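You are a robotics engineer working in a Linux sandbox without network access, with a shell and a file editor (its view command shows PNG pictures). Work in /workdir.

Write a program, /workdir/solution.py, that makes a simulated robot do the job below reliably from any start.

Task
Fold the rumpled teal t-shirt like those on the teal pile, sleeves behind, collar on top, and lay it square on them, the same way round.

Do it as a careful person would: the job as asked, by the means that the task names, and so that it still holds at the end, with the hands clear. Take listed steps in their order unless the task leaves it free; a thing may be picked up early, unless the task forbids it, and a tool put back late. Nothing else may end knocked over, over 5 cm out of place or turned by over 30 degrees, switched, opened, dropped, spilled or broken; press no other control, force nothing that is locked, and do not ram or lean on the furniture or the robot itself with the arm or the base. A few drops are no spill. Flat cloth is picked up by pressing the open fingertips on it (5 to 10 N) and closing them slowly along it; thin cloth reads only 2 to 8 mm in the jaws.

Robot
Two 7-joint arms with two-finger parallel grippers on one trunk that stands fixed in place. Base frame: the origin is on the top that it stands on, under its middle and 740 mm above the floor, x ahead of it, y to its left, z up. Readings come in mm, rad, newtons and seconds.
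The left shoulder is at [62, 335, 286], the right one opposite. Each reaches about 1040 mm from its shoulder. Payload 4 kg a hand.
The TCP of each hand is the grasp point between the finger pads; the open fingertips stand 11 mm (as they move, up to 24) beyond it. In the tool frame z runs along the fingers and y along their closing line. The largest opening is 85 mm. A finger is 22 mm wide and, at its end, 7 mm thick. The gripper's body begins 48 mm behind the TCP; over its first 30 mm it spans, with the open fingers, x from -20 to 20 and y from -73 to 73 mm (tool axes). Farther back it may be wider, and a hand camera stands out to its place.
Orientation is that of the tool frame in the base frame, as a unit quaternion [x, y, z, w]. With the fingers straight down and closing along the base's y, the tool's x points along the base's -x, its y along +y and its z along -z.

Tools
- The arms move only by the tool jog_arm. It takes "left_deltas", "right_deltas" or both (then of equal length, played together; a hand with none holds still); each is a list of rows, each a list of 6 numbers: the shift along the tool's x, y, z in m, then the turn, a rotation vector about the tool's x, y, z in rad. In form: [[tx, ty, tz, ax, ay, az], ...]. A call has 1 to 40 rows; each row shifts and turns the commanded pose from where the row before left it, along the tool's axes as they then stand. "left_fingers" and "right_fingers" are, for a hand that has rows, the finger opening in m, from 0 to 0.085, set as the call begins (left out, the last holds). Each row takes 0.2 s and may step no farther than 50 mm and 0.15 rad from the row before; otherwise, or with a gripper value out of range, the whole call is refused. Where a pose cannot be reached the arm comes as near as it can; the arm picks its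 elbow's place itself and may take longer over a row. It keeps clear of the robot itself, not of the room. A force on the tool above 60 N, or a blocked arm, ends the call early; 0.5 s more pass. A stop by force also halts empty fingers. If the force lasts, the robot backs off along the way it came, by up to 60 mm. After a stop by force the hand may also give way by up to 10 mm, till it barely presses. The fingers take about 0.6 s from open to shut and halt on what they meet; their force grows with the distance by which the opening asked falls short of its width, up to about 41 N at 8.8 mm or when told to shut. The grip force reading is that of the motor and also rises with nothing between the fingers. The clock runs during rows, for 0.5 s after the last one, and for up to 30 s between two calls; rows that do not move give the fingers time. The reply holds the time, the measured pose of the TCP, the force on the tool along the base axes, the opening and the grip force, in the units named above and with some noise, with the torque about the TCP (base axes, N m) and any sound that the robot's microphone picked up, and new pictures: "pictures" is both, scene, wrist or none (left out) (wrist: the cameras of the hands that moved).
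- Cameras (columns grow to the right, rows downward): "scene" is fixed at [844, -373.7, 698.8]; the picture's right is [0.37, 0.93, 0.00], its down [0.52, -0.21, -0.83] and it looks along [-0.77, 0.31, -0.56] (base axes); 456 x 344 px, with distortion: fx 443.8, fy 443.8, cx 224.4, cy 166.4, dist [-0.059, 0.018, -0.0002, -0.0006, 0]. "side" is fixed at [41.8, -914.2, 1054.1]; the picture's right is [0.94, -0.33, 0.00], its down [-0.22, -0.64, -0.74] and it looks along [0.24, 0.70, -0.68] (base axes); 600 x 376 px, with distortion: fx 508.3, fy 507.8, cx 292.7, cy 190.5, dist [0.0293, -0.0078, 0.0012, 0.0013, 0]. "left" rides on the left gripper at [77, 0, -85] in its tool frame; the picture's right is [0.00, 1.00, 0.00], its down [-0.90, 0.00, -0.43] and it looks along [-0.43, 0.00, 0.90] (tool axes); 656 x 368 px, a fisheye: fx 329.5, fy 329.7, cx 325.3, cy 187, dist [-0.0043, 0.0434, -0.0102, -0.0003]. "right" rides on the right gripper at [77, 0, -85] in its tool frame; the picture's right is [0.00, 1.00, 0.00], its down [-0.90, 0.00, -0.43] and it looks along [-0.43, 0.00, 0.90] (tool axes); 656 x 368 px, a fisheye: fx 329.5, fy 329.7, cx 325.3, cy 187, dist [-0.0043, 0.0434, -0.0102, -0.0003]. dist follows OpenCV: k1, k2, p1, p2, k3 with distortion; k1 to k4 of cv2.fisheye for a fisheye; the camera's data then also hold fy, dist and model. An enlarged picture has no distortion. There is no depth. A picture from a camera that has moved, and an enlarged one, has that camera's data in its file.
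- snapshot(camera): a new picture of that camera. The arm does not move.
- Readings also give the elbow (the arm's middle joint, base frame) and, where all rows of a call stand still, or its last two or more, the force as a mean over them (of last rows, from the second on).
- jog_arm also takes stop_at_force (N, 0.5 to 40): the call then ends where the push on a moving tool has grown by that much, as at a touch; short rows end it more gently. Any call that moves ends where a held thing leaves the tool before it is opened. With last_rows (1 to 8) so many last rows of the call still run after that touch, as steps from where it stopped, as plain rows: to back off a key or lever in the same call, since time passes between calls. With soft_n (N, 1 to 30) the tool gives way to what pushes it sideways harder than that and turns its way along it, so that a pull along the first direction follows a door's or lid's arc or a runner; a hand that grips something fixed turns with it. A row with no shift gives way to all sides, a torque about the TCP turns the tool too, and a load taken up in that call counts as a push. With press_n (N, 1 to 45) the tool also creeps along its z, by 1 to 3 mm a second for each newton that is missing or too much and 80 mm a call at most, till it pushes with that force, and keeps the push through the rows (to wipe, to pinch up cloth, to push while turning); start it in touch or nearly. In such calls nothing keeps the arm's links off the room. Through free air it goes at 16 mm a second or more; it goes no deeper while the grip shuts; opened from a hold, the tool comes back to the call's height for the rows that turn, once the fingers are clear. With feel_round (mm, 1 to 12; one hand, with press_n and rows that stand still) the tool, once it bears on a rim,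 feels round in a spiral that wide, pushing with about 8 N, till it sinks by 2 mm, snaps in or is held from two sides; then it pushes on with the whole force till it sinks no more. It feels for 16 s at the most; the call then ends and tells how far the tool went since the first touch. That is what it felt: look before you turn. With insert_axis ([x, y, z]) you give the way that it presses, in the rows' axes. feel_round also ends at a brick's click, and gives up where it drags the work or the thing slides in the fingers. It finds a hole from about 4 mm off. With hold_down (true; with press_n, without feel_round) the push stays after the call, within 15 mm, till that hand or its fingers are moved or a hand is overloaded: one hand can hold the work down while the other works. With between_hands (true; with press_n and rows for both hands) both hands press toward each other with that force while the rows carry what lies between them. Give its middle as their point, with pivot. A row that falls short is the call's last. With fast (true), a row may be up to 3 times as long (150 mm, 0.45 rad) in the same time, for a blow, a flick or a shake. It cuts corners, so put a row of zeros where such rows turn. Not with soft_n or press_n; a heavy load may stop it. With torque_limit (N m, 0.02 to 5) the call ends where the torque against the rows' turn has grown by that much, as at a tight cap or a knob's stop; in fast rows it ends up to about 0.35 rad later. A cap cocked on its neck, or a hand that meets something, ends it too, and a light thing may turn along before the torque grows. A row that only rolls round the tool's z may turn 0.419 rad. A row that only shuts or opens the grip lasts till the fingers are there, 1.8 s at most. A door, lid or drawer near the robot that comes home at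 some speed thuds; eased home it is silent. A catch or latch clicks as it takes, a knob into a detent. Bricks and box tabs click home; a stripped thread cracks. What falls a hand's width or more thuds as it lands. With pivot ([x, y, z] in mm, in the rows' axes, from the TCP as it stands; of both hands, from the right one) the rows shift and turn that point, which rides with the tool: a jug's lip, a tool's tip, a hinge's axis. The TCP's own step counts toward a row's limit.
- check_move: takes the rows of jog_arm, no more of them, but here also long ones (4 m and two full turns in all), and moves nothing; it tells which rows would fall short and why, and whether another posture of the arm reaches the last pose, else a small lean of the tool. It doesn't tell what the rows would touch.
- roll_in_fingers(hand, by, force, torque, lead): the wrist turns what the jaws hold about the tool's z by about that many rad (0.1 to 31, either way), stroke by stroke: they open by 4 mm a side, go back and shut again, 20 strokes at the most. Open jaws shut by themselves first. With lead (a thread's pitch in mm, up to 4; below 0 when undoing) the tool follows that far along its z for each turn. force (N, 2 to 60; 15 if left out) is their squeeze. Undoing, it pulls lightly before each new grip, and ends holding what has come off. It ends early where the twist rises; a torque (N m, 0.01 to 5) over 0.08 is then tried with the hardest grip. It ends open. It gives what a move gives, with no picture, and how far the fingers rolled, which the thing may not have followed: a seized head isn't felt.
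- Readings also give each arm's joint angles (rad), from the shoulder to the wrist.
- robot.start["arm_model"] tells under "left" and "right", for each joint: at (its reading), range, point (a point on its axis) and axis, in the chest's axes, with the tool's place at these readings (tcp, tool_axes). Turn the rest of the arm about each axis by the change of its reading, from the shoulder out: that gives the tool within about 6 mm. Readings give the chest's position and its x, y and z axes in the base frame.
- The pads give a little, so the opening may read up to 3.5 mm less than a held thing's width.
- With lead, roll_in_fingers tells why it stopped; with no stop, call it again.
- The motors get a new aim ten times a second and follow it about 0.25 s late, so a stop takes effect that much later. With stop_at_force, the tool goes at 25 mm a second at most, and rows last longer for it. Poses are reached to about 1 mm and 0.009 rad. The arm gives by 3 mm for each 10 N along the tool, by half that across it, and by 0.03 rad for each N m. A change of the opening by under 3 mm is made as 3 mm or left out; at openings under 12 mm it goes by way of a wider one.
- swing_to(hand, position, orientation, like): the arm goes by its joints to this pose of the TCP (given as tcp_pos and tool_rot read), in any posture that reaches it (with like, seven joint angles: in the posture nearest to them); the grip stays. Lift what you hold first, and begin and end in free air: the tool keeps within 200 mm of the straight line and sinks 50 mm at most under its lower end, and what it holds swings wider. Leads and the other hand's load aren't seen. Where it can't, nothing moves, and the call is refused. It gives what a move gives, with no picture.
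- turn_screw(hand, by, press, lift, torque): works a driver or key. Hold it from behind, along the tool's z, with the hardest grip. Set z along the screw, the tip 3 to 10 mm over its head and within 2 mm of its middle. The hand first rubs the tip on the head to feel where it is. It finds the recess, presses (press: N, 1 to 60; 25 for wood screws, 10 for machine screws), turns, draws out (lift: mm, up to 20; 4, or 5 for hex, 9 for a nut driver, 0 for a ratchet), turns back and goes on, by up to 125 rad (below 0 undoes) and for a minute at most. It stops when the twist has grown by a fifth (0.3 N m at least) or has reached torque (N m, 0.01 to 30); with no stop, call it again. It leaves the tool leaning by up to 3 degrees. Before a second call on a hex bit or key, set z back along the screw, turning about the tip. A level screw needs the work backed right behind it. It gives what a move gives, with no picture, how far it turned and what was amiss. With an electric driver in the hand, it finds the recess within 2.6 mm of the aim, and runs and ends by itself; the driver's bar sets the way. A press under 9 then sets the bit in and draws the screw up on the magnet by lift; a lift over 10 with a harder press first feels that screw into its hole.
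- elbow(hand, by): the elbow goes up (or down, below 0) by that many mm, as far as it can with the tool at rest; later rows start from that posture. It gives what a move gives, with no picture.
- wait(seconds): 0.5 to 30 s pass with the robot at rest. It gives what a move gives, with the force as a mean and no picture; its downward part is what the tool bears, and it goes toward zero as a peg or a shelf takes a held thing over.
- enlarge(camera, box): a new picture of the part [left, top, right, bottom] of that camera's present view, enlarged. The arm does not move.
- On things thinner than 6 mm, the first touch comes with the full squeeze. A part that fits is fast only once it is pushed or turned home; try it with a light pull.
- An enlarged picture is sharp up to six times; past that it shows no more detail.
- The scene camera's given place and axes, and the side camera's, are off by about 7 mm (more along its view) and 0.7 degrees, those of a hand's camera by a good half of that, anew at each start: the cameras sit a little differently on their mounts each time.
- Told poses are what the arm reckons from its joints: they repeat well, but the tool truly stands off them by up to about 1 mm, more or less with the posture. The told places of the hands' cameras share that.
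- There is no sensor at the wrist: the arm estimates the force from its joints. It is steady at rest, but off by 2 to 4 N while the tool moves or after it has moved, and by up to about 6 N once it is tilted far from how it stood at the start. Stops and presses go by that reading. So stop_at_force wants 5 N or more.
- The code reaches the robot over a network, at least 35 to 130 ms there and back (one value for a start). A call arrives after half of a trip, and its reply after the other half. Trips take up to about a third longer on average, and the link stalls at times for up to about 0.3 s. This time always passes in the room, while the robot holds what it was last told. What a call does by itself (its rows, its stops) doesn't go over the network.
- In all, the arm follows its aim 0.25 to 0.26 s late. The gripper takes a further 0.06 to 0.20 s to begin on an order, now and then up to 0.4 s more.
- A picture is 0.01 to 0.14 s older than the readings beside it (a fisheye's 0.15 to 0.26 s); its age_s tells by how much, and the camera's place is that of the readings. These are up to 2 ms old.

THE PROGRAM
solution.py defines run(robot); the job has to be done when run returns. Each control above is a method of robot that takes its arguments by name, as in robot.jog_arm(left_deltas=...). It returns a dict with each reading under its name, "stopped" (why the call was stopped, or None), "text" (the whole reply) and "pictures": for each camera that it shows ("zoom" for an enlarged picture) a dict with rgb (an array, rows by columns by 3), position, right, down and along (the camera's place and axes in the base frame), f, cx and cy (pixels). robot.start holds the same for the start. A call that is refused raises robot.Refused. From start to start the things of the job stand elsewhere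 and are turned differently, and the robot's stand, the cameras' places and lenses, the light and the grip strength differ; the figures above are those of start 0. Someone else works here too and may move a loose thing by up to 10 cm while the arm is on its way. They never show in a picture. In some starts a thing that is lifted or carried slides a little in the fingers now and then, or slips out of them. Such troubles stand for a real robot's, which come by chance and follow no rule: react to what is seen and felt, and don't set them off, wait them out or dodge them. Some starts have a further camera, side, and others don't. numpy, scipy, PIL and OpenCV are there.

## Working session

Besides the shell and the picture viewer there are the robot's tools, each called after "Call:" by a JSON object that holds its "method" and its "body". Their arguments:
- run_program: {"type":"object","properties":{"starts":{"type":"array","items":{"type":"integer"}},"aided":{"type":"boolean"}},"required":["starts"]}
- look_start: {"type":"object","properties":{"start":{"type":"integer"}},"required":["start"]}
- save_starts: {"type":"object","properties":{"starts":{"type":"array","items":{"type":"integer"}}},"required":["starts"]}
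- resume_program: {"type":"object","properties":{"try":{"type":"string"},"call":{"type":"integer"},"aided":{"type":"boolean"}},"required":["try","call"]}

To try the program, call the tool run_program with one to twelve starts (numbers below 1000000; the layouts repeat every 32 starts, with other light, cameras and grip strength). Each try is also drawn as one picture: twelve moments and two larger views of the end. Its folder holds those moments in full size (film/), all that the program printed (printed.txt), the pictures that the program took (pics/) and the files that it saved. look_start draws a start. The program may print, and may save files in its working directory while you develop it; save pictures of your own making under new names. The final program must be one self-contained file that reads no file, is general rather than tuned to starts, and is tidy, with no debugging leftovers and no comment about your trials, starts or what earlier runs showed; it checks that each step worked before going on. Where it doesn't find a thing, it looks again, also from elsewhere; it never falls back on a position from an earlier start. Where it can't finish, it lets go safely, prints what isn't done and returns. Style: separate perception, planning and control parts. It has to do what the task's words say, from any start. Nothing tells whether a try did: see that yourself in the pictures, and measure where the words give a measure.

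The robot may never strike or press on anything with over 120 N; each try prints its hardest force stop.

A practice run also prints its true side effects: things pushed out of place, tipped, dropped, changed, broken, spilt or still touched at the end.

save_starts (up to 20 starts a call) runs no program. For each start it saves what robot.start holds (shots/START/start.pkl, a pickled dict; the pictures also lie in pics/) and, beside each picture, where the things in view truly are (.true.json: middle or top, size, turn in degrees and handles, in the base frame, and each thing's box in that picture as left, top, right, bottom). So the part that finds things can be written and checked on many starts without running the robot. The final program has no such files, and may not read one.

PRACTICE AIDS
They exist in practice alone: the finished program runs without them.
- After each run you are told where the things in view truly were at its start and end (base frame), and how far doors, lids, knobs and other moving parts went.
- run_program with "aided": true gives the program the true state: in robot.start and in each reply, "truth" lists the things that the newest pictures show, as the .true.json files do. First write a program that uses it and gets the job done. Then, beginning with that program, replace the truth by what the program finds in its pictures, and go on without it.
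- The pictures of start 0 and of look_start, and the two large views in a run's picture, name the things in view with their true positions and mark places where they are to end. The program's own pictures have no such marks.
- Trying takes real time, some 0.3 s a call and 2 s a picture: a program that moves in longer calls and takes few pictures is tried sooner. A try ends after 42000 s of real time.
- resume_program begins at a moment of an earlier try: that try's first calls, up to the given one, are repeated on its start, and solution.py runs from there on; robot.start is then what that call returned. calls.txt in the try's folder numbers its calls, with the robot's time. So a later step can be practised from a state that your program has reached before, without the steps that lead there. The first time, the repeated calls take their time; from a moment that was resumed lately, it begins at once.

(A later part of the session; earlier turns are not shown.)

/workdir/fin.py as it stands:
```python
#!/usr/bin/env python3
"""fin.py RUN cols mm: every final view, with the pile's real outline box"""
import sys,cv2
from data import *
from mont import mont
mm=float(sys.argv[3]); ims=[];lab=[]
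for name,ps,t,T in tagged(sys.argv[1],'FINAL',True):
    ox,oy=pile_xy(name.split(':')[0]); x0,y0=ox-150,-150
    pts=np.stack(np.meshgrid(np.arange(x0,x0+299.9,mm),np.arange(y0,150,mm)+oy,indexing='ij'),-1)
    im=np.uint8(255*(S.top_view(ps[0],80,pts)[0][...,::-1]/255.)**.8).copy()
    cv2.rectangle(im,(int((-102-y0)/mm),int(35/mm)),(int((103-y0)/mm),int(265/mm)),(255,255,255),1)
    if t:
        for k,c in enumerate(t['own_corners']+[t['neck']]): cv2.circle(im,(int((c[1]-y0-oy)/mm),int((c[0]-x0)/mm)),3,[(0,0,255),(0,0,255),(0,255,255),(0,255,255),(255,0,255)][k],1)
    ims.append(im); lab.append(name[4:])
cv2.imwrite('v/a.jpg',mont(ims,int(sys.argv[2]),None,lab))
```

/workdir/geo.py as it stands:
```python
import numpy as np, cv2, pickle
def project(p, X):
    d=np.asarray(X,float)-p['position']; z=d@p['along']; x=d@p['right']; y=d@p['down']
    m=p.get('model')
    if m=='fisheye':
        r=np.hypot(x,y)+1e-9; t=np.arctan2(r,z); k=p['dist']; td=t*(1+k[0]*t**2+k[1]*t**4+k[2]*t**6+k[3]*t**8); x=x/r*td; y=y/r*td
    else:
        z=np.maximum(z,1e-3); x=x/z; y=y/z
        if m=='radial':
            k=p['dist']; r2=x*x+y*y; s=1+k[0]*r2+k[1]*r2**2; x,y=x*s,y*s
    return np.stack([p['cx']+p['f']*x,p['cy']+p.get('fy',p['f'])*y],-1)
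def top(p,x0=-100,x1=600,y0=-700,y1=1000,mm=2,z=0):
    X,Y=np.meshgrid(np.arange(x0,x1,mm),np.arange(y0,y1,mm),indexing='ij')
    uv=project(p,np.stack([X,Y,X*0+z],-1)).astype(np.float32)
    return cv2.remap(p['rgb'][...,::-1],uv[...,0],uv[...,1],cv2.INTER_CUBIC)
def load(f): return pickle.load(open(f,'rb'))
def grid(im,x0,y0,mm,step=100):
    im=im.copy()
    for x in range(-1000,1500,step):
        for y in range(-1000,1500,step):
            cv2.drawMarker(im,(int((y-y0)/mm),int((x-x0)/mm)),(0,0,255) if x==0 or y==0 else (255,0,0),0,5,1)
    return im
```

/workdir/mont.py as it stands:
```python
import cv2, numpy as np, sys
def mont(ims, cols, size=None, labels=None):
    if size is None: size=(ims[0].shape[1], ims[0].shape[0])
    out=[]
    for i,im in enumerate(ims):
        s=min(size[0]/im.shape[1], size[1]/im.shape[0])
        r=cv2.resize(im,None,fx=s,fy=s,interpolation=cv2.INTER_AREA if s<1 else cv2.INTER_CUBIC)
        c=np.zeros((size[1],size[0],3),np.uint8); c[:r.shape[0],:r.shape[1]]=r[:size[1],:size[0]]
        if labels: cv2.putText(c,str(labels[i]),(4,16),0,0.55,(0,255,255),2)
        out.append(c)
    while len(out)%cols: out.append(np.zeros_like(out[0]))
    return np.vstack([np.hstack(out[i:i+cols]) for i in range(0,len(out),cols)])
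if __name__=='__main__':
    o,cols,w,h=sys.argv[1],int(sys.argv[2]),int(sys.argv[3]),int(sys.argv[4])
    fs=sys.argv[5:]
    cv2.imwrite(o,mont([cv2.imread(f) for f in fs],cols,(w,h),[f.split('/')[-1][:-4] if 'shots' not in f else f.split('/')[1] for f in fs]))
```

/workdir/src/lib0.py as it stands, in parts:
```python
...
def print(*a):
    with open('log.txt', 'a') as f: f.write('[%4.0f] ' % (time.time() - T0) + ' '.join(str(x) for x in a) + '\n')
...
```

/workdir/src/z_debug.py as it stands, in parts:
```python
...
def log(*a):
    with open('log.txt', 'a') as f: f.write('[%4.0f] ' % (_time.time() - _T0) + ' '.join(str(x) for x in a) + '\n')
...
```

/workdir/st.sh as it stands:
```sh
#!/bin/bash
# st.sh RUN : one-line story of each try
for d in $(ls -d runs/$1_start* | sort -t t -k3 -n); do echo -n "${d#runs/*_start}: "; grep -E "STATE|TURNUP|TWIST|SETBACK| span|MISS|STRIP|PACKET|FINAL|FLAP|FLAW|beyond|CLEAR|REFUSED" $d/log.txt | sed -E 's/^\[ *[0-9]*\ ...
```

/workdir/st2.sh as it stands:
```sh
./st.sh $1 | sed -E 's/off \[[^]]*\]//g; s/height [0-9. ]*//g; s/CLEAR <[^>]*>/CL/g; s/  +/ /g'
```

Call:
{"method": "run_program", "body": {"starts": [27,59,91,155,187,48,49,51,50,53,43,44], "aided": true}}

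```text
start 27: the program ran to its end; ended at 527 s after 261 calls; force stops 0; side effects: none; picture: runs/037_start27/film.png
truly, at the start (base frame, mm): teal t-shirt middle [139.0, -77.0, 33.0], its own corners (two of the hem, then the upper outer ends) [[119.0, -124.0, 35.0], [107.0, -102.0, 1.0], [141.0, -36.0, 1.0], [178.0, -190.0, 11.0]], the middle of its top edge [202.0, -75.0, 2.0], 18% lying open
truly, at the end (base frame, mm): teal t-shirt middle [146.0, -721.0, 74.0], its own corners (two of the hem, then the upper outer ends) [[273.0, -679.0, 61.0], [274.0, -743.0, 72.0], [99.0, -827.0, 69.0], [114.0, -699.0, 67.0]], the middle of its top edge [258.0, -720.0, 76.0], 27% lying open

start 59: the program ran to its end; ended at 648 s after 326 calls; force stops 0; side effects: none; picture: runs/037_start59/film.png
truly, at the start (base frame, mm): teal t-shirt middle [139.0, -77.0, 33.0], its own corners (two of the hem, then the upper outer ends) [[119.0, -124.0, 35.0], [107.0, -102.0, 1.0], [141.0, -36.0, 1.0], [178.0, -190.0, 11.0]], the middle of its top edge [202.0, -75.0, 2.0], 18% lying open
truly, at the end (base frame, mm): teal t-shirt middle [150.0, -701.0, 75.0], its own corners (two of the hem, then the upper outer ends) [[273.0, -683.0, 71.0], [260.0, -715.0, 73.0], [135.0, -782.0, 67.0], [102.0, -684.0, 69.0]], the middle of its top edge [272.0, -699.0, 68.0], 26% lying open

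start 91: the program ran to its end; ended at 320 s after 159 calls; force stops 0; side effects: none; picture: runs/037_start91/film.png
truly, at the start (base frame, mm): teal t-shirt middle [139.0, -77.0, 33.0], its own corners (two of the hem, then the upper outer ends) [[119.0, -124.0, 35.0], [107.0, -102.0, 1.0], [141.0, -36.0, 1.0], [178.0, -190.0, 11.0]], the middle of its top edge [202.0, -75.0, 2.0], 18% lying open
truly, at the end (base frame, mm): teal t-shirt middle [145.0, -720.0, 74.0], its own corners (two of the hem, then the upper outer ends) [[247.0, -703.0, 66.0], [261.0, -730.0, 73.0], [110.0, -742.0, 68.0], [129.0, -670.0, 71.0]], the middle of its top edge [262.0, -724.0, 79.0], 26% lying open

start 155: the program ran to its end; ended at 827 s after 397 calls; force stops 0; side effects: none; picture: runs/037_start155/film.png
truly, at the start (base frame, mm): teal t-shirt middle [139.0, -77.0, 33.0], its own corners (two of the hem, then the upper outer ends) [[119.0, -124.0, 35.0], [107.0, -102.0, 1.0], [141.0, -36.0, 1.0], [178.0, -190.0, 11.0]], the middle of its top edge [202.0, -75.0, 2.0], 18% lying open
truly, at the end (base frame, mm): teal t-shirt middle [147.0, -728.0, 76.0], its own corners (two of the hem, then the upper outer ends) [[269.0, -689.0, 68.0], [264.0, -754.0, 67.0], [117.0, -820.0, 72.0], [116.0, -650.0, 82.0]], the middle of its top edge [263.0, -733.0, 64.0], 24% lying open

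start 187: the program ran to its end; ended at 759 s after 380 calls; force stops 0; side effects: none; picture: runs/037_start187/film.png
truly, at the start (base frame, mm): teal t-shirt middle [139.0, -77.0, 33.0], its own corners (two of the hem, then the upper outer ends) [[119.0, -124.0, 35.0], [107.0, -102.0, 1.0], [141.0, -36.0, 1.0], [178.0, -190.0, 11.0]], the middle of its top edge [202.0, -75.0, 2.0], 18% lying open
truly, at the end (base frame, mm): teal t-shirt middle [301.0, 13.0, 15.0], its own corners (two of the hem, then the upper outer ends) [[196.0, 3.0, 9.0], [188.0, 28.0, 10.0], [284.0, 121.0, 8.0], [321.0, -32.0, 9.0]], the middle of its top edge [182.0, 2.0, 6.0], 29% lying open
Not done: the teal t-shirt does not lie neatly folded on its pile (it is not folded to the size of those on the pile).

start 48: the program ran to its end; ended at 903 s after 450 calls; force stops 0; side effects: none; picture: runs/037_start48/film.png
truly, at the start (base frame, mm): teal t-shirt middle [312.0, -197.0, 33.0], its own corners (two of the hem, then the upper outer ends) [[332.0, -150.0, 35.0], [344.0, -171.0, 1.0], [311.0, -238.0, 1.0], [272.0, -84.0, 11.0]], the middle of its top edge [249.0, -200.0, 2.0], 18% lying open
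truly, at the end (base frame, mm): teal t-shirt middle [255.0, 518.0, 74.0], its own corners (two of the hem, then the upper outer ends) [[135.0, 506.0, 70.0], [147.0, 541.0, 75.0], [247.0, 562.0, 71.0], [286.0, 510.0, 67.0]], the middle of its top edge [142.0, 522.0, 76.0], 27% lying open; folded teal t-shirt middle [244.0, 518.0, 52.0], turned 90.0 degrees

start 49: the program ran to its end; ended at 491 s after 256 calls; force stops 0; side effects: none; picture: runs/037_start49/film.png
truly, at the start (base frame, mm): teal t-shirt middle [233.0, -34.0, 33.0], its own corners (two of the hem, then the upper outer ends) [[270.0, 3.0, 35.0], [273.0, -22.0, 1.0], [216.0, -71.0, 1.0], [239.0, 86.0, 11.0]], the middle of its top edge [174.0, -12.0, 2.0], 17% lying open
truly, at the end (base frame, mm): teal t-shirt middle [259.0, 619.0, 74.0], its own corners (two of the hem, then the upper outer ends) [[148.0, 573.0, 70.0], [142.0, 636.0, 74.0], [296.0, 651.0, 71.0], [284.0, 573.0, 78.0]], the middle of its top edge [152.0, 634.0, 75.0], 28% lying open; folded teal t-shirt middle [244.0, 617.0, 52.0], turned 90.0 degrees

start 51: the program ran to its end; ended at 464 s after 241 calls; force stops 0; side effects: none; picture: runs/037_start51/film.png
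truly, at the start (base frame, mm): teal t-shirt middle [259.0, -57.0, 33.0], its own corners (two of the hem, then the upper outer ends) [[280.0, -10.0, 35.0], [292.0, -32.0, 1.0], [256.0, -97.0, 1.0], [223.0, 58.0, 11.0]], the middle of its top edge [195.0, -56.0, 2.0], 18% lying open
truly, at the end (base frame, mm): teal t-shirt middle [250.0, 616.0, 74.0], its own corners (two of the hem, then the upper outer ends) [[118.0, 581.0, 74.0], [133.0, 631.0, 72.0], [262.0, 650.0, 71.0], [298.0, 581.0, 71.0]], the middle of its top edge [139.0, 612.0, 70.0], 26% lying open; folded teal t-shirt middle [236.0, 609.0, 52.0], turned 91.0 degrees

start 50: the program ran to its end; ended at 554 s after 280 calls; force stops 0; side effects: none; picture: runs/037_start50/film.png
truly, at the start (base frame, mm): teal t-shirt middle [257.0, -147.0, 33.0], its own corners (two of the hem, then the upper outer ends) [[265.0, -96.0, 35.0], [282.0, -114.0, 1.0], [265.0, -186.0, 1.0], [191.0, -46.0, 11.0]], the middle of its top edge [196.0, -164.0, 2.0], 18% lying open
truly, at the end (base frame, mm): teal t-shirt middle [208.0, 574.0, 76.0], its own corners (two of the hem, then the upper outer ends) [[152.0, 553.0, 69.0], [204.0, 581.0, 79.0], [208.0, 637.0, 77.0], [191.0, 526.0, 75.0]], the middle of its top edge [90.0, 575.0, 64.0], 26% lying open; folded teal t-shirt middle [195.0, 567.0, 52.0], turned 90.0 degrees

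start 53: the program ran to its end; ended at 635 s after 305 calls; force stops 0; side effects: none; picture: runs/037_start53/film.png
truly, at the start (base frame, mm): teal t-shirt middle [221.0, -27.0, 33.0], its own corners (two of the hem, then the upper outer ends) [[241.0, 20.0, 35.0], [254.0, -2.0, 1.0], [219.0, -68.0, 1.0], [182.0, 86.0, 11.0]], the middle of its top edge [158.0, -29.0, 2.0], 17% lying open
truly, at the end (base frame, mm): teal t-shirt middle [248.0, 722.0, 76.0], its own corners (two of the hem, then the upper outer ends) [[133.0, 705.0, 67.0], [139.0, 736.0, 71.0], [276.0, 785.0, 71.0], [274.0, 697.0, 71.0]], the middle of its top edge [129.0, 719.0, 73.0], 26% lying open
Not done: the teal t-shirt does not lie neatly folded on its pile (forced).

start 43: the program ran to its end; ended at 487 s after 240 calls; force stops 0; side effects: none; picture: runs/037_start43/film.png
truly, at the start (base frame, mm): teal t-shirt middle [249.0, -121.0, 33.0], its own corners (two of the hem, then the upper outer ends) [[269.0, -73.0, 35.0], [282.0, -95.0, 1.0], [247.0, -161.0, 1.0], [211.0, -7.0, 11.0]], the middle of its top edge [186.0, -122.0, 2.0], 17% lying open
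truly, at the end (base frame, mm): teal t-shirt middle [252.0, 623.0, 74.0], its own corners (two of the hem, then the upper outer ends) [[130.0, 597.0, 71.0], [147.0, 652.0, 69.0], [272.0, 640.0, 74.0], [263.0, 563.0, 73.0]], the middle of its top edge [128.0, 620.0, 64.0], 28% lying open; folded teal t-shirt middle [244.0, 617.0, 52.0], turned 90.0 degrees

start 44: the program ran to its end; ended at 550 s after 279 calls; force stops 0; side effects: none; picture: runs/037_start44/film.png
truly, at the start (base frame, mm): teal t-shirt middle [290.0, -109.0, 33.0], its own corners (two of the hem, then the upper outer ends) [[322.0, -68.0, 35.0], [328.0, -93.0, 1.0], [277.0, -147.0, 1.0], [283.0, 11.0, 11.0]], the middle of its top edge [228.0, -93.0, 2.0], 17% lying open
truly, at the end (base frame, mm): teal t-shirt middle [260.0, 613.0, 75.0], its own corners (two of the hem, then the upper outer ends) [[131.0, 570.0, 69.0], [135.0, 642.0, 70.0], [294.0, 650.0, 71.0], [300.0, 612.0, 67.0]], the middle of its top edge [149.0, 603.0, 71.0], 26% lying open; folded teal t-shirt middle [244.0, 617.0, 52.0], turned 90.0 degrees
```

```bash
cd /workdir; cp -r src old/src_037; ./st2.sh 037 | sed -E 's/LAID\(a[0-9]+ /L(/g'; ./fin.py 037 6 1.35
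```

```text
27: he dr s532 st h334,-3 L(m2.0 x42 4.2° 341x482 p0) Fl Fr STRIP(3.7° 196x492 .90) PACKET(0.8° 237x232 .86) X[it is not folded to the size of those on the pile] CL 56.0 he dr s367 st h334,11 L(m1.5 x62 1.7° 344x474 p0) Fl Fr STRIP(1.6° 188x486 .93) PACKET(0.0° 206x233 .87) PACKET(176.8° 208x234 .89) FINAL(180.0° 220x231 .88) beyond [ 8.5 -3.9 -1.2 2.3] creases 536.0 24.0 emblem [-4.5 13.6] 
43: he dr s534 st h334,-2 L(m1.2 x58 0.5° 351x482 p0) Fl Fr X[forced] CL 56.0 he dr s570 st s558 re h334,-1 L(m1.5 x65 1.9° 345x479 p0) Fl Fr STRIP(2.6° 190x458 .93) PACKET(1.4° 206x236 .93) FINAL(-2.1° 222x240 .90) beyond [ 9.1 -0.6 0.9 10.4] creases 32.0 60.0 emblem [ 2.7 -5.9] 
44: he dr s545 st h337,0 L(m1.3 x55 -1.7° 347x481 p0) Fl Fr X[forced] CL 54.0 he dr s570 st s570 re h336,1 L(m0.9 x56 -0.5° 352x480 p7304) s491 st h346,0 tu h338,92 L(m1.2 x47 -0.5° 355x482 p0) Fl Fr STRIP(-0.0° 188x482 .92) PACKET(-3.0° 200x239 .91) FINAL(0.0° 206x227 .89) beyond [-9. -1. 1.1 -7.7] creases 84.0 28.0 emblem [0.4 3.5] 
48: he dr s537 st h340,-1 L(m1.1 x65 -3.6° 349x476 p0) Fl Fr STRIP(-3.4° 194x458 .93) PACKET(-3.1° 206x244 .92) FINAL(-1.0° 204x240 .91) beyond [-3.7 5.1 -3. 0.4] creases 312.0 56.0 emblem [ 5.8 -4.3] X[forced] CL 85.0 CL 54.0 he dr s570 st s442 re dr s550 st s493 re h334,6 L(m1.1 x61 -3.3° 349x482 p7108) s504 st h340,0 tu s401 st s515 re dr s570 st s522 re h334,-2 L(m1.5 x51 1.6° 346x482 p0) Fl Fr STRIP(1.5° 191x475 .93) PACKET(2.1° 206x237 .90) FINAL(0.0° 212x229 .87) beyond [ 0.9 -1. -0.6 -3.1] creases 12.0 48.0 emblem [1. 0.5] 
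49: he dr s570 st s570 re h334,-3 L(m1.1 x54 1.8° 347x481 p0) Fl Fr X[forced] CL 54.0 he dr s570 st s497 re h334,1 L(m1.4 x78 0.3° 349x479 p0) Fl Fr STRIP(3.3° 201x448 .90) PACKET(5.2° 218x233 .87) FINAL(-1.2° 232x227 .88) beyond [11.2 1.2 12. -7.9] creases 268.0 40.0 emblem [11.7 -1.1] 
50: he dr s533 st h334,-0 L(m2.0 x52 -1.9° 352x435 p0) Fl Fr X[forced] CL 57.0 he dr s570 st s497 re h334,4 L(m1.6 x47 0.1° 353x424 p7588) s520 st h336,0 tu h334,91 L(m2.2 x46 2.1° 349x428 p0) Fl Fr STRIP(0.0° 188x425 .91) PACKET(2.0° 202x241 .89) FINAL(0.0° 204x231 .89) beyond [ 3. 3. -9. -1.] creases 0.0 16.0 emblem [ 11.1 -12.7] 
51: he dr s530 st h334,-0 L(m1.3 x48 0.1° 350x482 p0) Fl Fr X[forced] CL 55.0 he dr s570 st s570 re h334,0 L(m1.6 x74 0.0° 348x482 p0) Fl Fr STRIP(0.0° 186x448 .95) PACKET(2.1° 200x231 .90) FINAL(3.2° 208x232 .85) beyond [-2.8 -1.8 1. 5. ] creases 228.0 76.0 emblem [-1.4 -1.3] 
53: he dr s561 st h334,0 L(m1.2 x61 -1.7° 350x482 p0) Fl Fr STRIP(-0.5° 197x460 .94) PACKET(0.0° 220x242 .88) X[it is not folded to the size of those on the pile] CL 55.0 he dr s346 st s443 re dr s570 st s487 re h334,0 L(m1.1 x52 1.2° 348x482 p0) Fl Fr STRIP(1.3° 192x468 .93) PACKET(1.1° 200x236 .94) FINAL(-2.7° 218x235 .89) beyond [ 3.7 -1.4 0.9 8.1] creases 4.0 88.0 emblem [ 8.8 -17.5] X[forced] 
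59: he dr s508 st s514 re h334,-5 L(m1.1 x55 3.8° 340x476 p0) Fl Fr STRIP(4.0° 188x492 .93) PACKET(3.0° 242x234 .81) X[it is not folded to the size of those on the pile] CL 56.0 he dr s346 st s475 re dr s517 st h338,1 L(m1.0 x72 1.8° 349x482 p0) Fl Fr STRIP(5.3° 195x494 .91) PACKET(4.9° 228x236 .80) PACKET(175.3° 224x234 .83) MISS 1 FINAL(174.9° 219x226 .89) beyond [-7.6 -5.9 11.6 3.7] creases 608.0 16.0 emblem [-30.3 4.1] 
91: he dr s519 st h334,-5 L(m1.2 x48 -1.0° 343x481 p0) Fl Fr STRIP(-2.1° 188x494 .92) PACKET(-0.8° 208x234 .90) PACKET(-175.3° 209x240 .86) FINAL(177.0° 217x228 .90) beyond [ 3. -3. 3. -1.] creases 0.0 24.0 emblem [-5.5 14.8] 
155: he dr s534 st s520 re h335,-1 L(m1.0 x48 -0.5° 348x482 p0) Fl Fr STRIP(0.2° 190x494 .94) PACKET(0.7° 202x234 .90) PACKET(-1.3° 199x238 .84) X[its front is not on top as on the pile] CL 56.0 he dr s389 st s536 re dr s570 st h360,16 L(m11.6 x54 1.4° 345x422 p0) s543 st h334,-2 L(m1.2 x48 3.2° 343x478 p6164) s557 st h337,0 tu h340,92 L(m1.1 x45 0.5° 354x473 p0) Fl Fr STRIP(0.9° 182x483 .92) PACKET(-1.0° 190x237 .93) PACKET(-180.0° 190x236 .89) FINAL(178.2° 208x234 .86) beyond [ 2.1 -1.4 -8.8 1.8] creases 192.0 56.0 emblem [4.1 7.8] 
187: he dr s510 st h334,-5 L(m1.5 x53 2.5° 341x482 p0) Fl Fr STRIP(4.6° 189x492 .93) PACKET(2.2° 205x232 .90) PACKET(173.4° 201x245 .89) X[its front is not on top as on the pile] CL 54.0 he dr s423 st s456 re dr s570 st X[the cloth lies out of reach] st dr s570 st X[the cloth slipped out of the fingers] he dr s570 st s473 re h334,0 L(m1.4 x56 0.9° 338x479 p0) Fl Fr STRIP(1.5° 204x493 .91) PACKET(1.3° 241x240 .84) X[it is not folded to the size of those on the pile] 
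```

View /workdir/v/a.jpg

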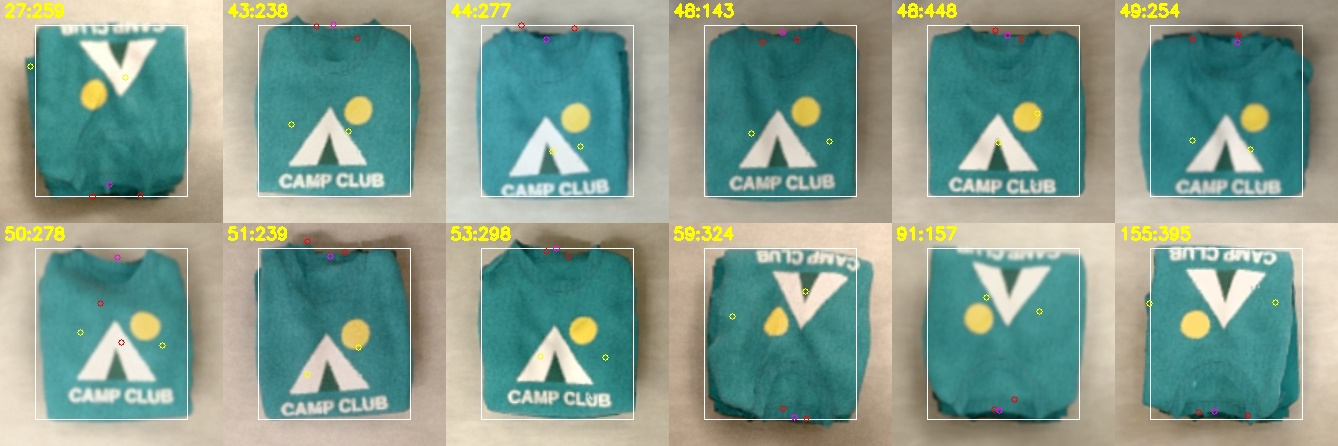

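```bash
cd /workdir && ./lk3.py 037_start27,037_start59,037_start155,037_start187 8 2.7 'FLAP left .*array|STRIP|PACKET' 8 20 580 -225 225; grep -A1 'STATE turned' runs/03[67]_start48/log.txt | cut -c1-240 | grep STATE
```

```text
runs/036_start48/log.txt:[5313] STATE turned area 121036.0 misfit 4.5 <o [140.   3.] c [381.  -1.] ang -0.9 w 353 len 482> hem (array([468.5, 165.4]), array([134.2, 173.4])) print 6332
runs/036_start48/log.txt:[7147] STATE turned area 122256.0 misfit 5.9 <o [143.   4.] c [384.  -4.] ang -2.0 w 355 len 482> hem (array([466.3, 173.4]), array([126.2, 167.4])) print 0
runs/037_start48/log.txt:[5265] STATE turned area 122908.0 misfit 4.7 <o [130.  -3.] c [370.  -8.] ang -1.2 w 354 len 482> hem (array([471.2, 154.2]), array([131.5, 165.5])) print 5384
```

View /workdir/v/a.jpg

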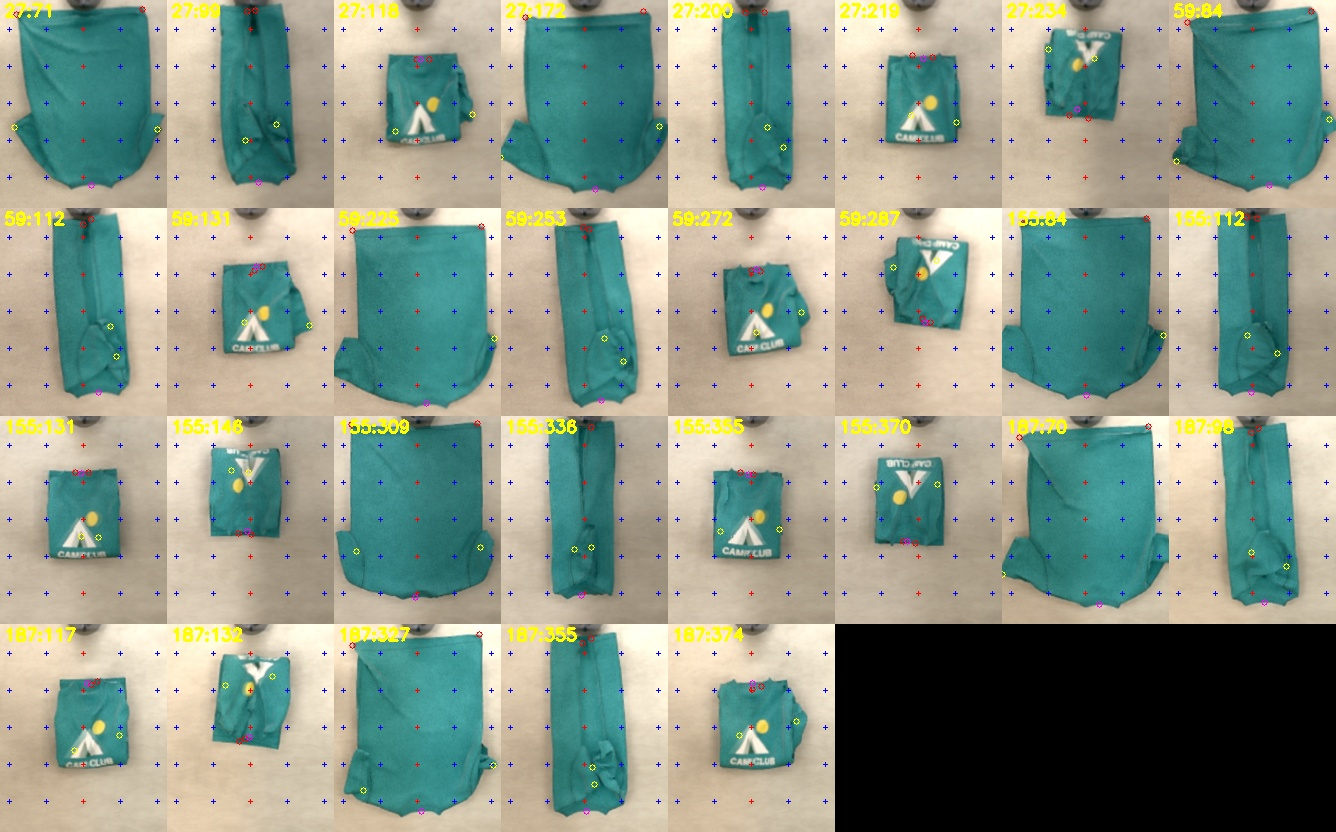

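```bash
cd /workdir && cat > t19.py <<'E'
import glob,re,numpy as np
R=[]
for f in sorted(glob.glob('runs/0[23]*/log.txt')):
    if f[5:8]<'023' or f[5:8] in('029','030'): continue
    ext=[];lay=None;w=0
    for l in open(f):
        if '] edge' in l: w='True' in l
        m=re.search(r'STATE laid.*<o \[ *([-\d.]+) +([-\d.]+)\].*ang ([-\d.]+)',l)
        if m: lay=list(map(float,m.groups())); ext=[]
        m=re.search(r"FLAP (\w+) \{'\1': array\(\[ *([-\d.]+) *, *([-\d.]+)",l)
        if m and lay:
            a=np.radians(lay[2]); ext.append(abs(-(float(m[2])-lay[0])*np.sin(a)+(float(m[3])-lay[1])*np.cos(a)))
        m=re.search(r'PACKET.* w (\d+)',l)
        if m and ext: 
            if not(w and f[5:8] in ('031','035')): R.append((w,int(min(ext)),int(m[1])))
            ext=[]
for w in (0,1): print(w,' '.join('%d:%d'%r[1:] for r in sorted(R) if r[0]==w))
E
python3 t19.py
```

```text
0 156:243 188:206 194:219 194:262 201:208 203:210 203:249 205:194 205:197 206:204 207:206 208:197 208:198 208:200 208:200 210:204 210:204 211:196 211:202 211:204 211:220 212:212 213:197 213:199 213:200 213:202 214:197 214:198 214:206 214:210 215:190 215:218 216:194 216:198 216:201 216:210 217:192 217:199 217:199 217:205 217:206 217:206 217:207 218:194 218:194 218:198 218:200 219:198 219:205 219:215 220:190 220:200 220:201 220:208 222:191 222:203 222:206 223:194 223:196 223:203 223:206 223:208 223:214 224:198 224:198 224:199 224:200 224:201 224:202 224:205 224:214 225:200 225:202 225:203 226:202 226:206 227:193 227:202 227:202 227:204 227:206 228:190 228:191 228:192 229:215 230:195 230:195 233:200 233:212 234:202 252:212
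1 170:242 176:237 184:228 192:234 197:206 203:190 205:202 205:241 206:202 207:195 209:183 211:208 212:212 214:230 217:202 224:195 229:205 230:201 247:219
```

```bash
cd /workdir && ls && wc -l src/* && cat src/e_job.py
```

```text
both.py
build.py
cr.py
cre.py
data.py
elb.py
fake.py
fin.py
geo.py
kin.py
last.sh
lg.sh
lk.py
lk2.py
lk3.py
mk.sh
mont.py
old
pics
pk.py
rs.sh
runs
sh.py
shots
solution.py
src
st.sh
st2.sh
start0
sub.py
sv.py
sz.py
t14.py
t15.py
t16.py
t17.py
t18.py
t19.py
t3.py
t4.py
tv.py
v
wd.py
   50 src/a_base.py
  347 src/b_perc.py
  320 src/c_plan.py
  258 src/d_control.py
  347 src/e_job.py
   89 src/lib0.py
   47 src/z_debug.py
 1458 total
# ---------------------------------------------------------------------- job

ATTEMPTS, SPREADING_MOVES, PATIENCE_S = 4, 30, 1300.0
STRICT, LENIENT = 1.0, 1.6
TURNING_RADIUS = 160.0
PAT_HEIGHTS = (68, 23, 17, 17, 68)


class Job:
    """Spreads the shirt face down, folds its sides in and its top over, and stacks it."""

    def __init__(self, robot):
        self.reach = Reach(robot.start)
        self.arms = Arms(robot, self.reach)
        self.eyes, self.fingers = Eyes(robot, self.arms), Fingers(self.arms)

    def peek(self, half=210):  #D
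        self.arms.robot.peek((tip_of(self.arms.aim["left"]) + tip_of(self.arms.aim["right"])) / 2 - (0, 0, half / 2 - 70), half)  #D

    # ---- spreading

    def draw_out(self, shirt, near):
        """Takes the shirt by one tip and trails it."""
        hand = "left" if shirt.centre[1] > 200 else "right"
        for grasp in tip_grasps(shirt, self.eyes.table.edge, near):
            if self.reach.allows(hand, self.reach.stance(hand, grasp, 0, 90)):
                self.arms.move({OTHER[hand]: lookout(OTHER[hand], 560)}, **QUICK)
                self.fingers.pinch({hand: grasp})
                return self.trail(hand)
        raise OutOfReach("the shirt lies out of reach")

    def trail(self, hand):
        """Hangs the shirt from one hand and lays it in a line, so that its farthest end trails."""
        def stop(y, z, yaw=60):
            return {hand: pose((300, -SIDE[hand] * y), z, -SIDE[hand] * yaw)}

        self.fingers.carry(raised(self.arms.poses([hand]), 120), stop(100, 500), stop(290, 640),
                           fast=True, step=70, settle=2)
        self.fingers.carry(stop(260, 540), stop(-270, 45, 30), fast=True, step=60)
        self.fingers.let_go([hand])

    def stretch_out(self, shirt, ends, aside=0.0, extra=0.0):
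        """Lifts the shirt by two tips, draws them taut and drags it down onto the table."""
        arms, carry = self.arms, self.fingers.carry
        self.fingers.pinch(by_hand([edge_grasp(end, outward_at(shirt, end)) for end in ends]))
        span = max(arms.span()[1] - 10, 200.0)
        carry(raised(arms.poses(), 80), abreast((380, 0), 440, span, 30), settle=1, fast=True, step=70)
        carry(abreast((380, 0), 440, 570, 30), stop_at_force=6.0)
        span = arms.span()[1] - 20
        y = aside * np.clip(270 - span / 2, 0, 90)
        log('span', span + 20)  #D
        carry(*[abreast((x, y), z, span, 30) for x, z in way_by_tips(self.eyes.table, extra)],
              abreast((185, y), 55, span - 50, 30))
        self.fingers.let_go(HANDS)

    def lift_by_hem(self, grasps):
        """Hangs the shirt from both hem corners, square in front of the robot; returns their span."""
        left, right = (grasps[h].spot for h in HANDS)
        middle, turn = (left + right) / 2, wrap(heading(left - right) - 90)
        span = max(np.linalg.norm(left - right) + 14, HEM_WIDTH - 14)
        log('hem span', span, 'turn', turn)  #D
        self.fingers.pinch(grasps, prefer={h: turn - SIDE[h] * 90 for h in HANDS}, swivel=30)
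        self.fingers.carry(raised(self.arms.poses(), 40),
                           *[abreast(middle + t * ((400, 0) - middle), 100 + 420 * t, span, 90, turn * (1 - t))
                             for t in (0.25, 0.5, 0.75, 1)], settle=1)
        return span

    def lay_by_hem(self, grasps):
        """Draws the hanging shirt onto the table, hem first; on a shallow table the hem is turned up."""
        span, (way, slide) = self.lift_by_hem(grasps), way_by_hem(self.eyes.table)
        self.fingers.carry(*[{h: tip_pose((x, SIDE[h] * span / 2), z, -SIDE[h] * 90, (lean, 0)) for h in HANDS}
                             for x, z, lean in way])
        self.fingers.let_go(HANDS, 28, dict.fromkeys(HANDS, slide))

    def turn_by_hem(self, grasps):
        """Lays the shirt crosswise, half way to facing the other way."""
        span, x = self.lift_by_hem(grasps), self.eyes.table.front - 184
        self.fingers.carry(*[abreast((380, -130 * t), 500, span, 90, -90 * t) for t in (0.25, 0.5, 0.75, 1)],
                           *[abreast((x, y), z, span, 90, -90) for y, z in ((-90, 290), (90, 90), (150, 34))])
        self.fingers.let_go(HANDS, 28, {h: (0, 25, 0) for h in HANDS})

    def spread(self, shirt, slack):
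        """Works until the shirt lies open, face down and hem toward the robot; returns it and its layout."""
        table, state, face_up = self.eyes.table, "heap", True
        brink, front = table.edge - 15, table.front
        hem_places = {"stretched": (front - 60, 0), "restretched": (front - 150, 60), "turned": (front - 184, 160)}
        for _ in range(SPREADING_MOVES):
            on_table = shirt.points[shirt.points[:, 0] < brink]
            hem = find_hem(shirt, hem_places[state]) if state in hem_places else None
            log('STATE', state, 'area', shirt.area, 'misfit %.1f' % fit_pattern(shirt, table)[1], fit_pattern(shirt, table)[0], 'hem', hem, 'print', shirt.printed.sum() * 4)  #D
            if state == "laid":
                layout, misfit = fit_pattern(shirt, table)
                face_up = shirt.shows_print()
                if not face_up and misfit < 3.2 * slack:
                    return shirt, layout
            try:
                self.arms.get_ready()
                if hem is not None and max(corner[0] for corner in hem) < brink:
                    grasps = hem_grasps(shirt, hem)
                    left, right = grasps[::-1] if face_up else grasps
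                    if unit(left.spot - right.spot)[1] > -0.4:
                        self.lay_by_hem({"left": left, "right": right})
                        state = "laid"
                    else:
                        self.turn_by_hem(by_hand(grasps))
                        state, face_up = "turned", not face_up
                elif hem is not None or state in ("drawn", "laid"):
                    self.stretch_out(shirt, [farthest(on_table, (0, way)) for way in (1, -1)], extra=60 if hem else 0)
                    state, face_up = "stretched", face_up != (state == "laid")
                elif state == "stretched":
                    trailing = farthest(on_table, (1, 0))
                    end = max((farthest(on_table, (-0.5, way)) for way in (1, -1)),
                              key=lambda tip: np.linalg.norm(tip - trailing))
                    self.stretch_out(shirt, [trailing, end], np.sign(end[1] - trailing[1]))
                    state = "restretched"
                else:
                    self.draw_out(shirt, None if state == "heap" else find_sleeve(shirt))
                    state, face_up = "drawn", True
            except Miss:
                pass
            except Setback as setback:
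                log('SETBACK', setback)  #D
                self.recover()
                state = "stuck" if isinstance(setback, OutOfReach) and state != "stuck" else "heap"
            shirt = self.eyes.look()
        raise Setback("the shirt could not be spread")

    def recover(self):
        """Lays whatever is still held in the middle of the table and brings the arms back."""
        arms, holding = self.arms, self.fingers.holding()[:1]
        free = [h for h in HANDS if h not in holding]
        self.fingers.let_go(free)
        for hand in sorted(free, key=lambda h: -SIDE[h] * arms.aim[h][1]):
            arms.swing(hand, lookout(hand, 560))
        for hand in holding:
            arms.move(raised(arms.poses([hand]), max(350 - arms.aim[hand][2], 0)))
            arms.swing(hand, pose((320, 0), 420, 0))
            try:
                self.trail(hand)
            except Setback:
                self.fingers.let_go([hand])
        arms.get_ready()

    def clear_pile(self):
        """Takes the shirt back to the table if it lies on the pile."""
        eyes = self.eyes
        for _ in range(3):
            top = eyes.view_pile()
            log('CLEAR', top, top.height)  #D
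            if not top.higher_than(eyes.pile) and top.patch.area < 1.15 * eyes.pile.patch.area:
                return
            self.arms.move({OTHER[top.hand]: lookout(OTHER[top.hand], 560)}, **QUICK)
            try:
                self.fingers.pinch_top(top.hand, top.patch.centre - 50 * eyes.pile.along, top.height)
                self.trail(top.hand)
            except Setback:
                self.recover()

    # ---- folding

    def fold_side(self, hand, shirt, layout):
        """Folds that hand's side over the back; returns the shirt as it then lies."""
        arms, side = self.arms, SIDE[hand]
        out, crease = side * layout.across, self.eyes.pile.width / 2 - (18 if self.eyes.table.walled else 13)
        for _ in range(4):
            edges = flap_edges(shirt, layout, hand, crease, self.eyes.table.edge)
            log('FLAP', hand, edges)  #D
            if not edges:
                return shirt
            arms.get_ready()
            arms.move({hand: pose((420, side * 250), 300, 0), OTHER[hand]: pose((220, 0), 280, 0)}, **QUICK)
            try:
                self.fingers.pinch({h: edge_grasp(edge, out, 24) for h, edge in edges.items()},
                                   prefer=dict.fromkeys(HANDS, 0), swivel=15)
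                paths = {}
                for h, edge in edges.items():
                    start, radius = arms.aim[h], (edge - layout.origin) @ out - crease - 24
                    end = self.reach.placed(h, edge - (2 * radius + 16) * out, 16, start[3])
                    paths[h] = [shifted(start, z=8), *arc(start, end, 0.7 * radius)]
                self.fingers.carry(*[dict(zip(paths, stop)) for stop in zip(*paths.values())])
                self.fingers.let_go(edges, 28, dict.fromkeys(edges, (*(-25 * out), 2)))
            except Miss:
                pass
            arms.move({hand: pose((400, side * 200), 300, 0), OTHER[hand]: pose((200, -side * 60), 300, 0)}, **QUICK)
            shirt = self.eyes.look()
        raise Setback("a side could not be folded in")

    def fold_over(self, shirt, layout):
        """Takes the strip by both sides below the shoulders and turns its upper half over onto the lower one."""
        arms, table, strip = self.arms, self.eyes.table, strip_axis(shirt, layout)
        held = min(strip.length - 62, strip.run_to(table.edge - 14) - strip.width / 2 * abs(strip.across[0]))
        radius = held - strip.length + SHIRT_LENGTH / 2 + (9 if table.shallow else 4)
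        log('STRIP', shirt.box(), 'fill', shirt.fill(), 'held', held, 'radius', radius, strip)  #D
        arms.get_ready()
        self.fingers.pinch_sides(shirt, strip.place(0, held), strip.angle, 34, 4.0, ONE_HALF)
        span = arms.span()[1] + 6

        def stop(a):
            """On the arc; where a wall cuts it short, rising draws the strip just as far."""
            along = strip.run_to(table.front - 14) + radius * np.cos(a)
            short = max(along - strip.run_to(self.reach.wall - 125), 0.0)
            return self.reach.flanking(strip.place(0, along - short), 22 + 0.8 * radius * np.sin(a) + 1.3 * short,
                                       span, strip.angle, dict.fromkeys(HANDS, 52), np.degrees(a) + 20 * np.sin(a))

        self.fingers.carry(raised(arms.poses(), 15), *map(stop, np.radians(np.arange(0, 181, 20))), step=40)
        self.fingers.let_go(HANDS, 28, {h: (*(45 * out), 14) for h, out in sides_of(strip.angle).items()})
        arms.get_ready(swing=True)

    # ---- stacking

    def turn_round(self, shirt):
        """Draws the packet round on the table by the middle of its fold, to lie the same way round as the pile."""
        arms, packet, turn = self.arms, shirt.box(), turn_to_pile(shirt, self.eyes.pile)
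        turn = turn % 360 if abs(turn) > 120 else turn
        arms.move({"left": lookout("left", 560)}, **QUICK)
        arms.swing("right", pose(packet.place(0, packet.length), 200, packet.angle - 90))
        self.fingers.pinch_edges(shirt, packet.centre, {"right": packet.along}, packet.angle - 90, 24, 8.0, ONE_HALF)
        pivot = tip_of(arms.aim["right"])[:2] + (90 - TURNING_RADIUS) * packet.along

        def stop(angle):
            return {"right": tip_pose(pivot + TURNING_RADIUS * towards(angle), 12, angle - 90)}

        angles = packet.angle + np.linspace(0, 1.05 * turn, 14)
        self.fingers.carry(raised(arms.poses(["right"]), 10), *map(stop, angles), step=25)
        self.fingers.let_go(["right"], 30)
        arms.get_ready(swing=True)

    def stack(self, shirt, layout):
        """Carries the packet by both sides near its collar and draws it onto the pile."""
        arms, carry, packet, pile = self.arms, self.fingers.carry, shirt.box(), self.eyes.pile
        held = packet.length - min(175, layout.length - SHIRT_LENGTH / 2 - 26)
        arms.get_ready()
        self.fingers.pinch_sides(shirt, packet.place(0, held), packet.angle, 44, 8.0, BOTH_HALVES)
        middle, span = arms.span()
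        goal = pile.place(*packet.local(middle) + (0, 1 + (pile.length - packet.length) / 2)) - (0, 3)

        def stop(place, over, angle=pile.angle - 1.5, spread=0):
            return self.reach.flanking(np.asarray(place), pile.height + over, span + spread, angle, pile_leans(pile))

        lane = self.eyes.table.front - 100
        carry(raised(arms.poses(), 25), stop(middle + 20 * packet.along, 100 - pile.height, packet.angle),
              stop((lane, middle[1]), 203), step=35)
        carry(stop((lane, goal[1] - SIDE[pile.hand] * 80), 203), stop(goal + 135 * pile.along, 203), step=35, settle=2)
        way = ((125, 158), (75, 108), (38, 58), (22, 31))
        carry(*[stop(goal + ahead * pile.along, over) for ahead, over in way], stop(goal, 24, spread=6), step=25)
        self.fingers.let_go(HANDS, 27, {h: (*(45 * out), 14) for h, out in sides_of(pile.angle).items()}, rise=50)

    def pat_sides(self):
        """Pats the two sides of the stacked shirt flat and draws the hands back."""
        arms, pile = self.arms, self.eyes.pile
        near, far, side = pile.hand, OTHER[pile.hand], SIDE[pile.hand]

        def stop(along, over, span=pile.width - 60):
            return self.reach.flanking(pile.place(0, along), pile.height + over, span, pile.angle, pile_leans(pile), 90)

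        arms.move(stop(150, 90, pile.width), fingers=70)
        arms.move(*[stop(along, over) for along in (150, 115, 80) for over in PAT_HEIGHTS], step=25)
        arms.move({near: shifted(arms.aim[near], z=60),
                   far: self.reach.placed(far, (305, pile.centre[1] - side * 220), pile.height + 140, side * 45,
                                          (0, side * 55))})
        arms.move({far: self.reach.placed(far, (400, 0), 300, 0, (0, side * 30))}, **QUICK)
        arms.swing(far, parked(far))
        arms.swing(near, over_pile(pile.centre[1]))

    def pat_middle(self):
        """Pats the middle of the stacked shirt flat with one hand."""
        pile = self.eyes.pile

        def stop(along, over):
            return {pile.hand: tip_pose(pile.place(0, along), pile.height + over - 6, wrap(pile.angle, 180.0))}

        self.arms.move(stop(180, 90), fingers=60, **QUICK)
        self.arms.move(*[stop(along, over) for along in (180, 145, 110, 75) for over in PAT_HEIGHTS], step=25)

    # ---- the whole job

    def insist(self, step, shirt, height):
        """Repeats a step, with a fresh look, for as long as only its pinch misses."""
        while True:
            try:
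                return step(shirt)
            except Miss:
                shirt = self.eyes.look(height)

    def fold_and_stack(self, slack):
        eyes = self.eyes
        shirt, layout = self.spread(eyes.look(), slack)
        shirt = self.fold_side("left", shirt, layout)
        shirt = self.fold_side("right", shirt, recentred(shirt, layout, "right"))
        check_strip(shirt, eyes.pile, slack)
        self.insist(lambda strip: self.fold_over(strip, layout), shirt, FLAT_HEIGHT)
        eyes.pile = eyes.view_pile(eyes.pile.height)
        shirt = eyes.look(PACKET_HEIGHT)
        log('PACKET', shirt.box(), 'fill', shirt.fill(), 'held', shirt.emblem() is not None and shirt.box().local(shirt.emblem()))  #D
        check_packet(shirt, eyes.pile, slack)
        if abs(turn_to_pile(shirt, eyes.pile)) > 30:
            self.insist(self.turn_round, shirt, PACKET_HEIGHT)
            shirt = eyes.look(PACKET_HEIGHT)
            log('PACKET', shirt.box(), 'fill', shirt.fill())  #D
            check_packet(shirt, eyes.pile, slack)
            if abs(turn_to_pile(shirt, eyes.pile)) > 30:
                raise Setback("it could not be turned the same way round as the pile")
        self.insist(lambda packet: self.stack(packet, layout), shirt, PACKET_HEIGHT)
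        self.pat_sides()
        self.pat_middle()
        top = eyes.view_pile()
        log('FINAL', top, 'fill', top.patch.fill(), 'off', top.centre - eyes.pile.centre)  #D
        check_stacked(top, eyes.pile, slack)

    def work(self):
        """Starts afresh after a setback; the last attempt is judged less strictly."""
        self.eyes.survey()
        for attempt in range(ATTEMPTS):
            last = attempt == ATTEMPTS - 1 or self.arms.state["time_s"] > PATIENCE_S
            try:
                if attempt:
                    self.recover()
                    self.clear_pile()
                return self.fold_and_stack(LENIENT if last else STRICT)
            except Setback as setback:
                log('SETBACK', setback)  #D
                if last:
                    raise


def dry(job):  #D
    def poly(*pts):  #D
        m = np.zeros(MAP_POINTS.shape[:2], np.uint8); pts = np.array(pts + tuple((x, -y) for x, y in pts[::-1]))  #D
        cv2.fillPoly(m, [np.int32((pts - MAP_ORIGIN)[:, ::-1] / CELL)], 1); return Patch(m > 0, m < 0)  #D
    lay = Layout((50, 0), 0, 348, job.eyes.table.laid_length); job.eyes.look(); pile = job.eyes.pile; f = job.eyes.table.front  #D
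    sh = poly((270, 270), (330, 270)); job.stretch_out(sh, [farthest(sh.points, (0, w)) for w in (1, -1)]); job.eyes.look()  #D
    sh = poly((150, 174), (420, 174)); job.lay_by_hem(by_hand(hem_grasps(sh, find_hem(sh, (420, 0))))); job.eyes.look()  #D
    sh = poly((50, 92), (496, 92)); job.fold_over(sh, lay); job.eyes.look()  #D
    sh = poly((f - 260, 98), (f - 20, 98)); sh.printed = np.linalg.norm(MAP_POINTS - sh.centre - 45 * pile.along, axis=-1) < 30  #D
    job.turn_round(poly((f - 245, 98), (f - 14, 98))); job.eyes.look()  #D
    job.stack(sh, lay); job.pat_sides(); job.pat_middle(); job.eyes.above(pile.centre[1]); job.eyes.above(pile.centre[1] - SIDE[pile.hand] * 130); job.eyes.above(pile.centre[1])  #D


DRY = False  #D
def run(robot):
    job = Job(robot)
    if RESUME: return resumed(job)  #D
    try:
        job.work()
    except Setback as setback:
        job.recover()
        print(f"Not done: the teal t-shirt does not lie neatly folded on its pile ({setback}).")
```

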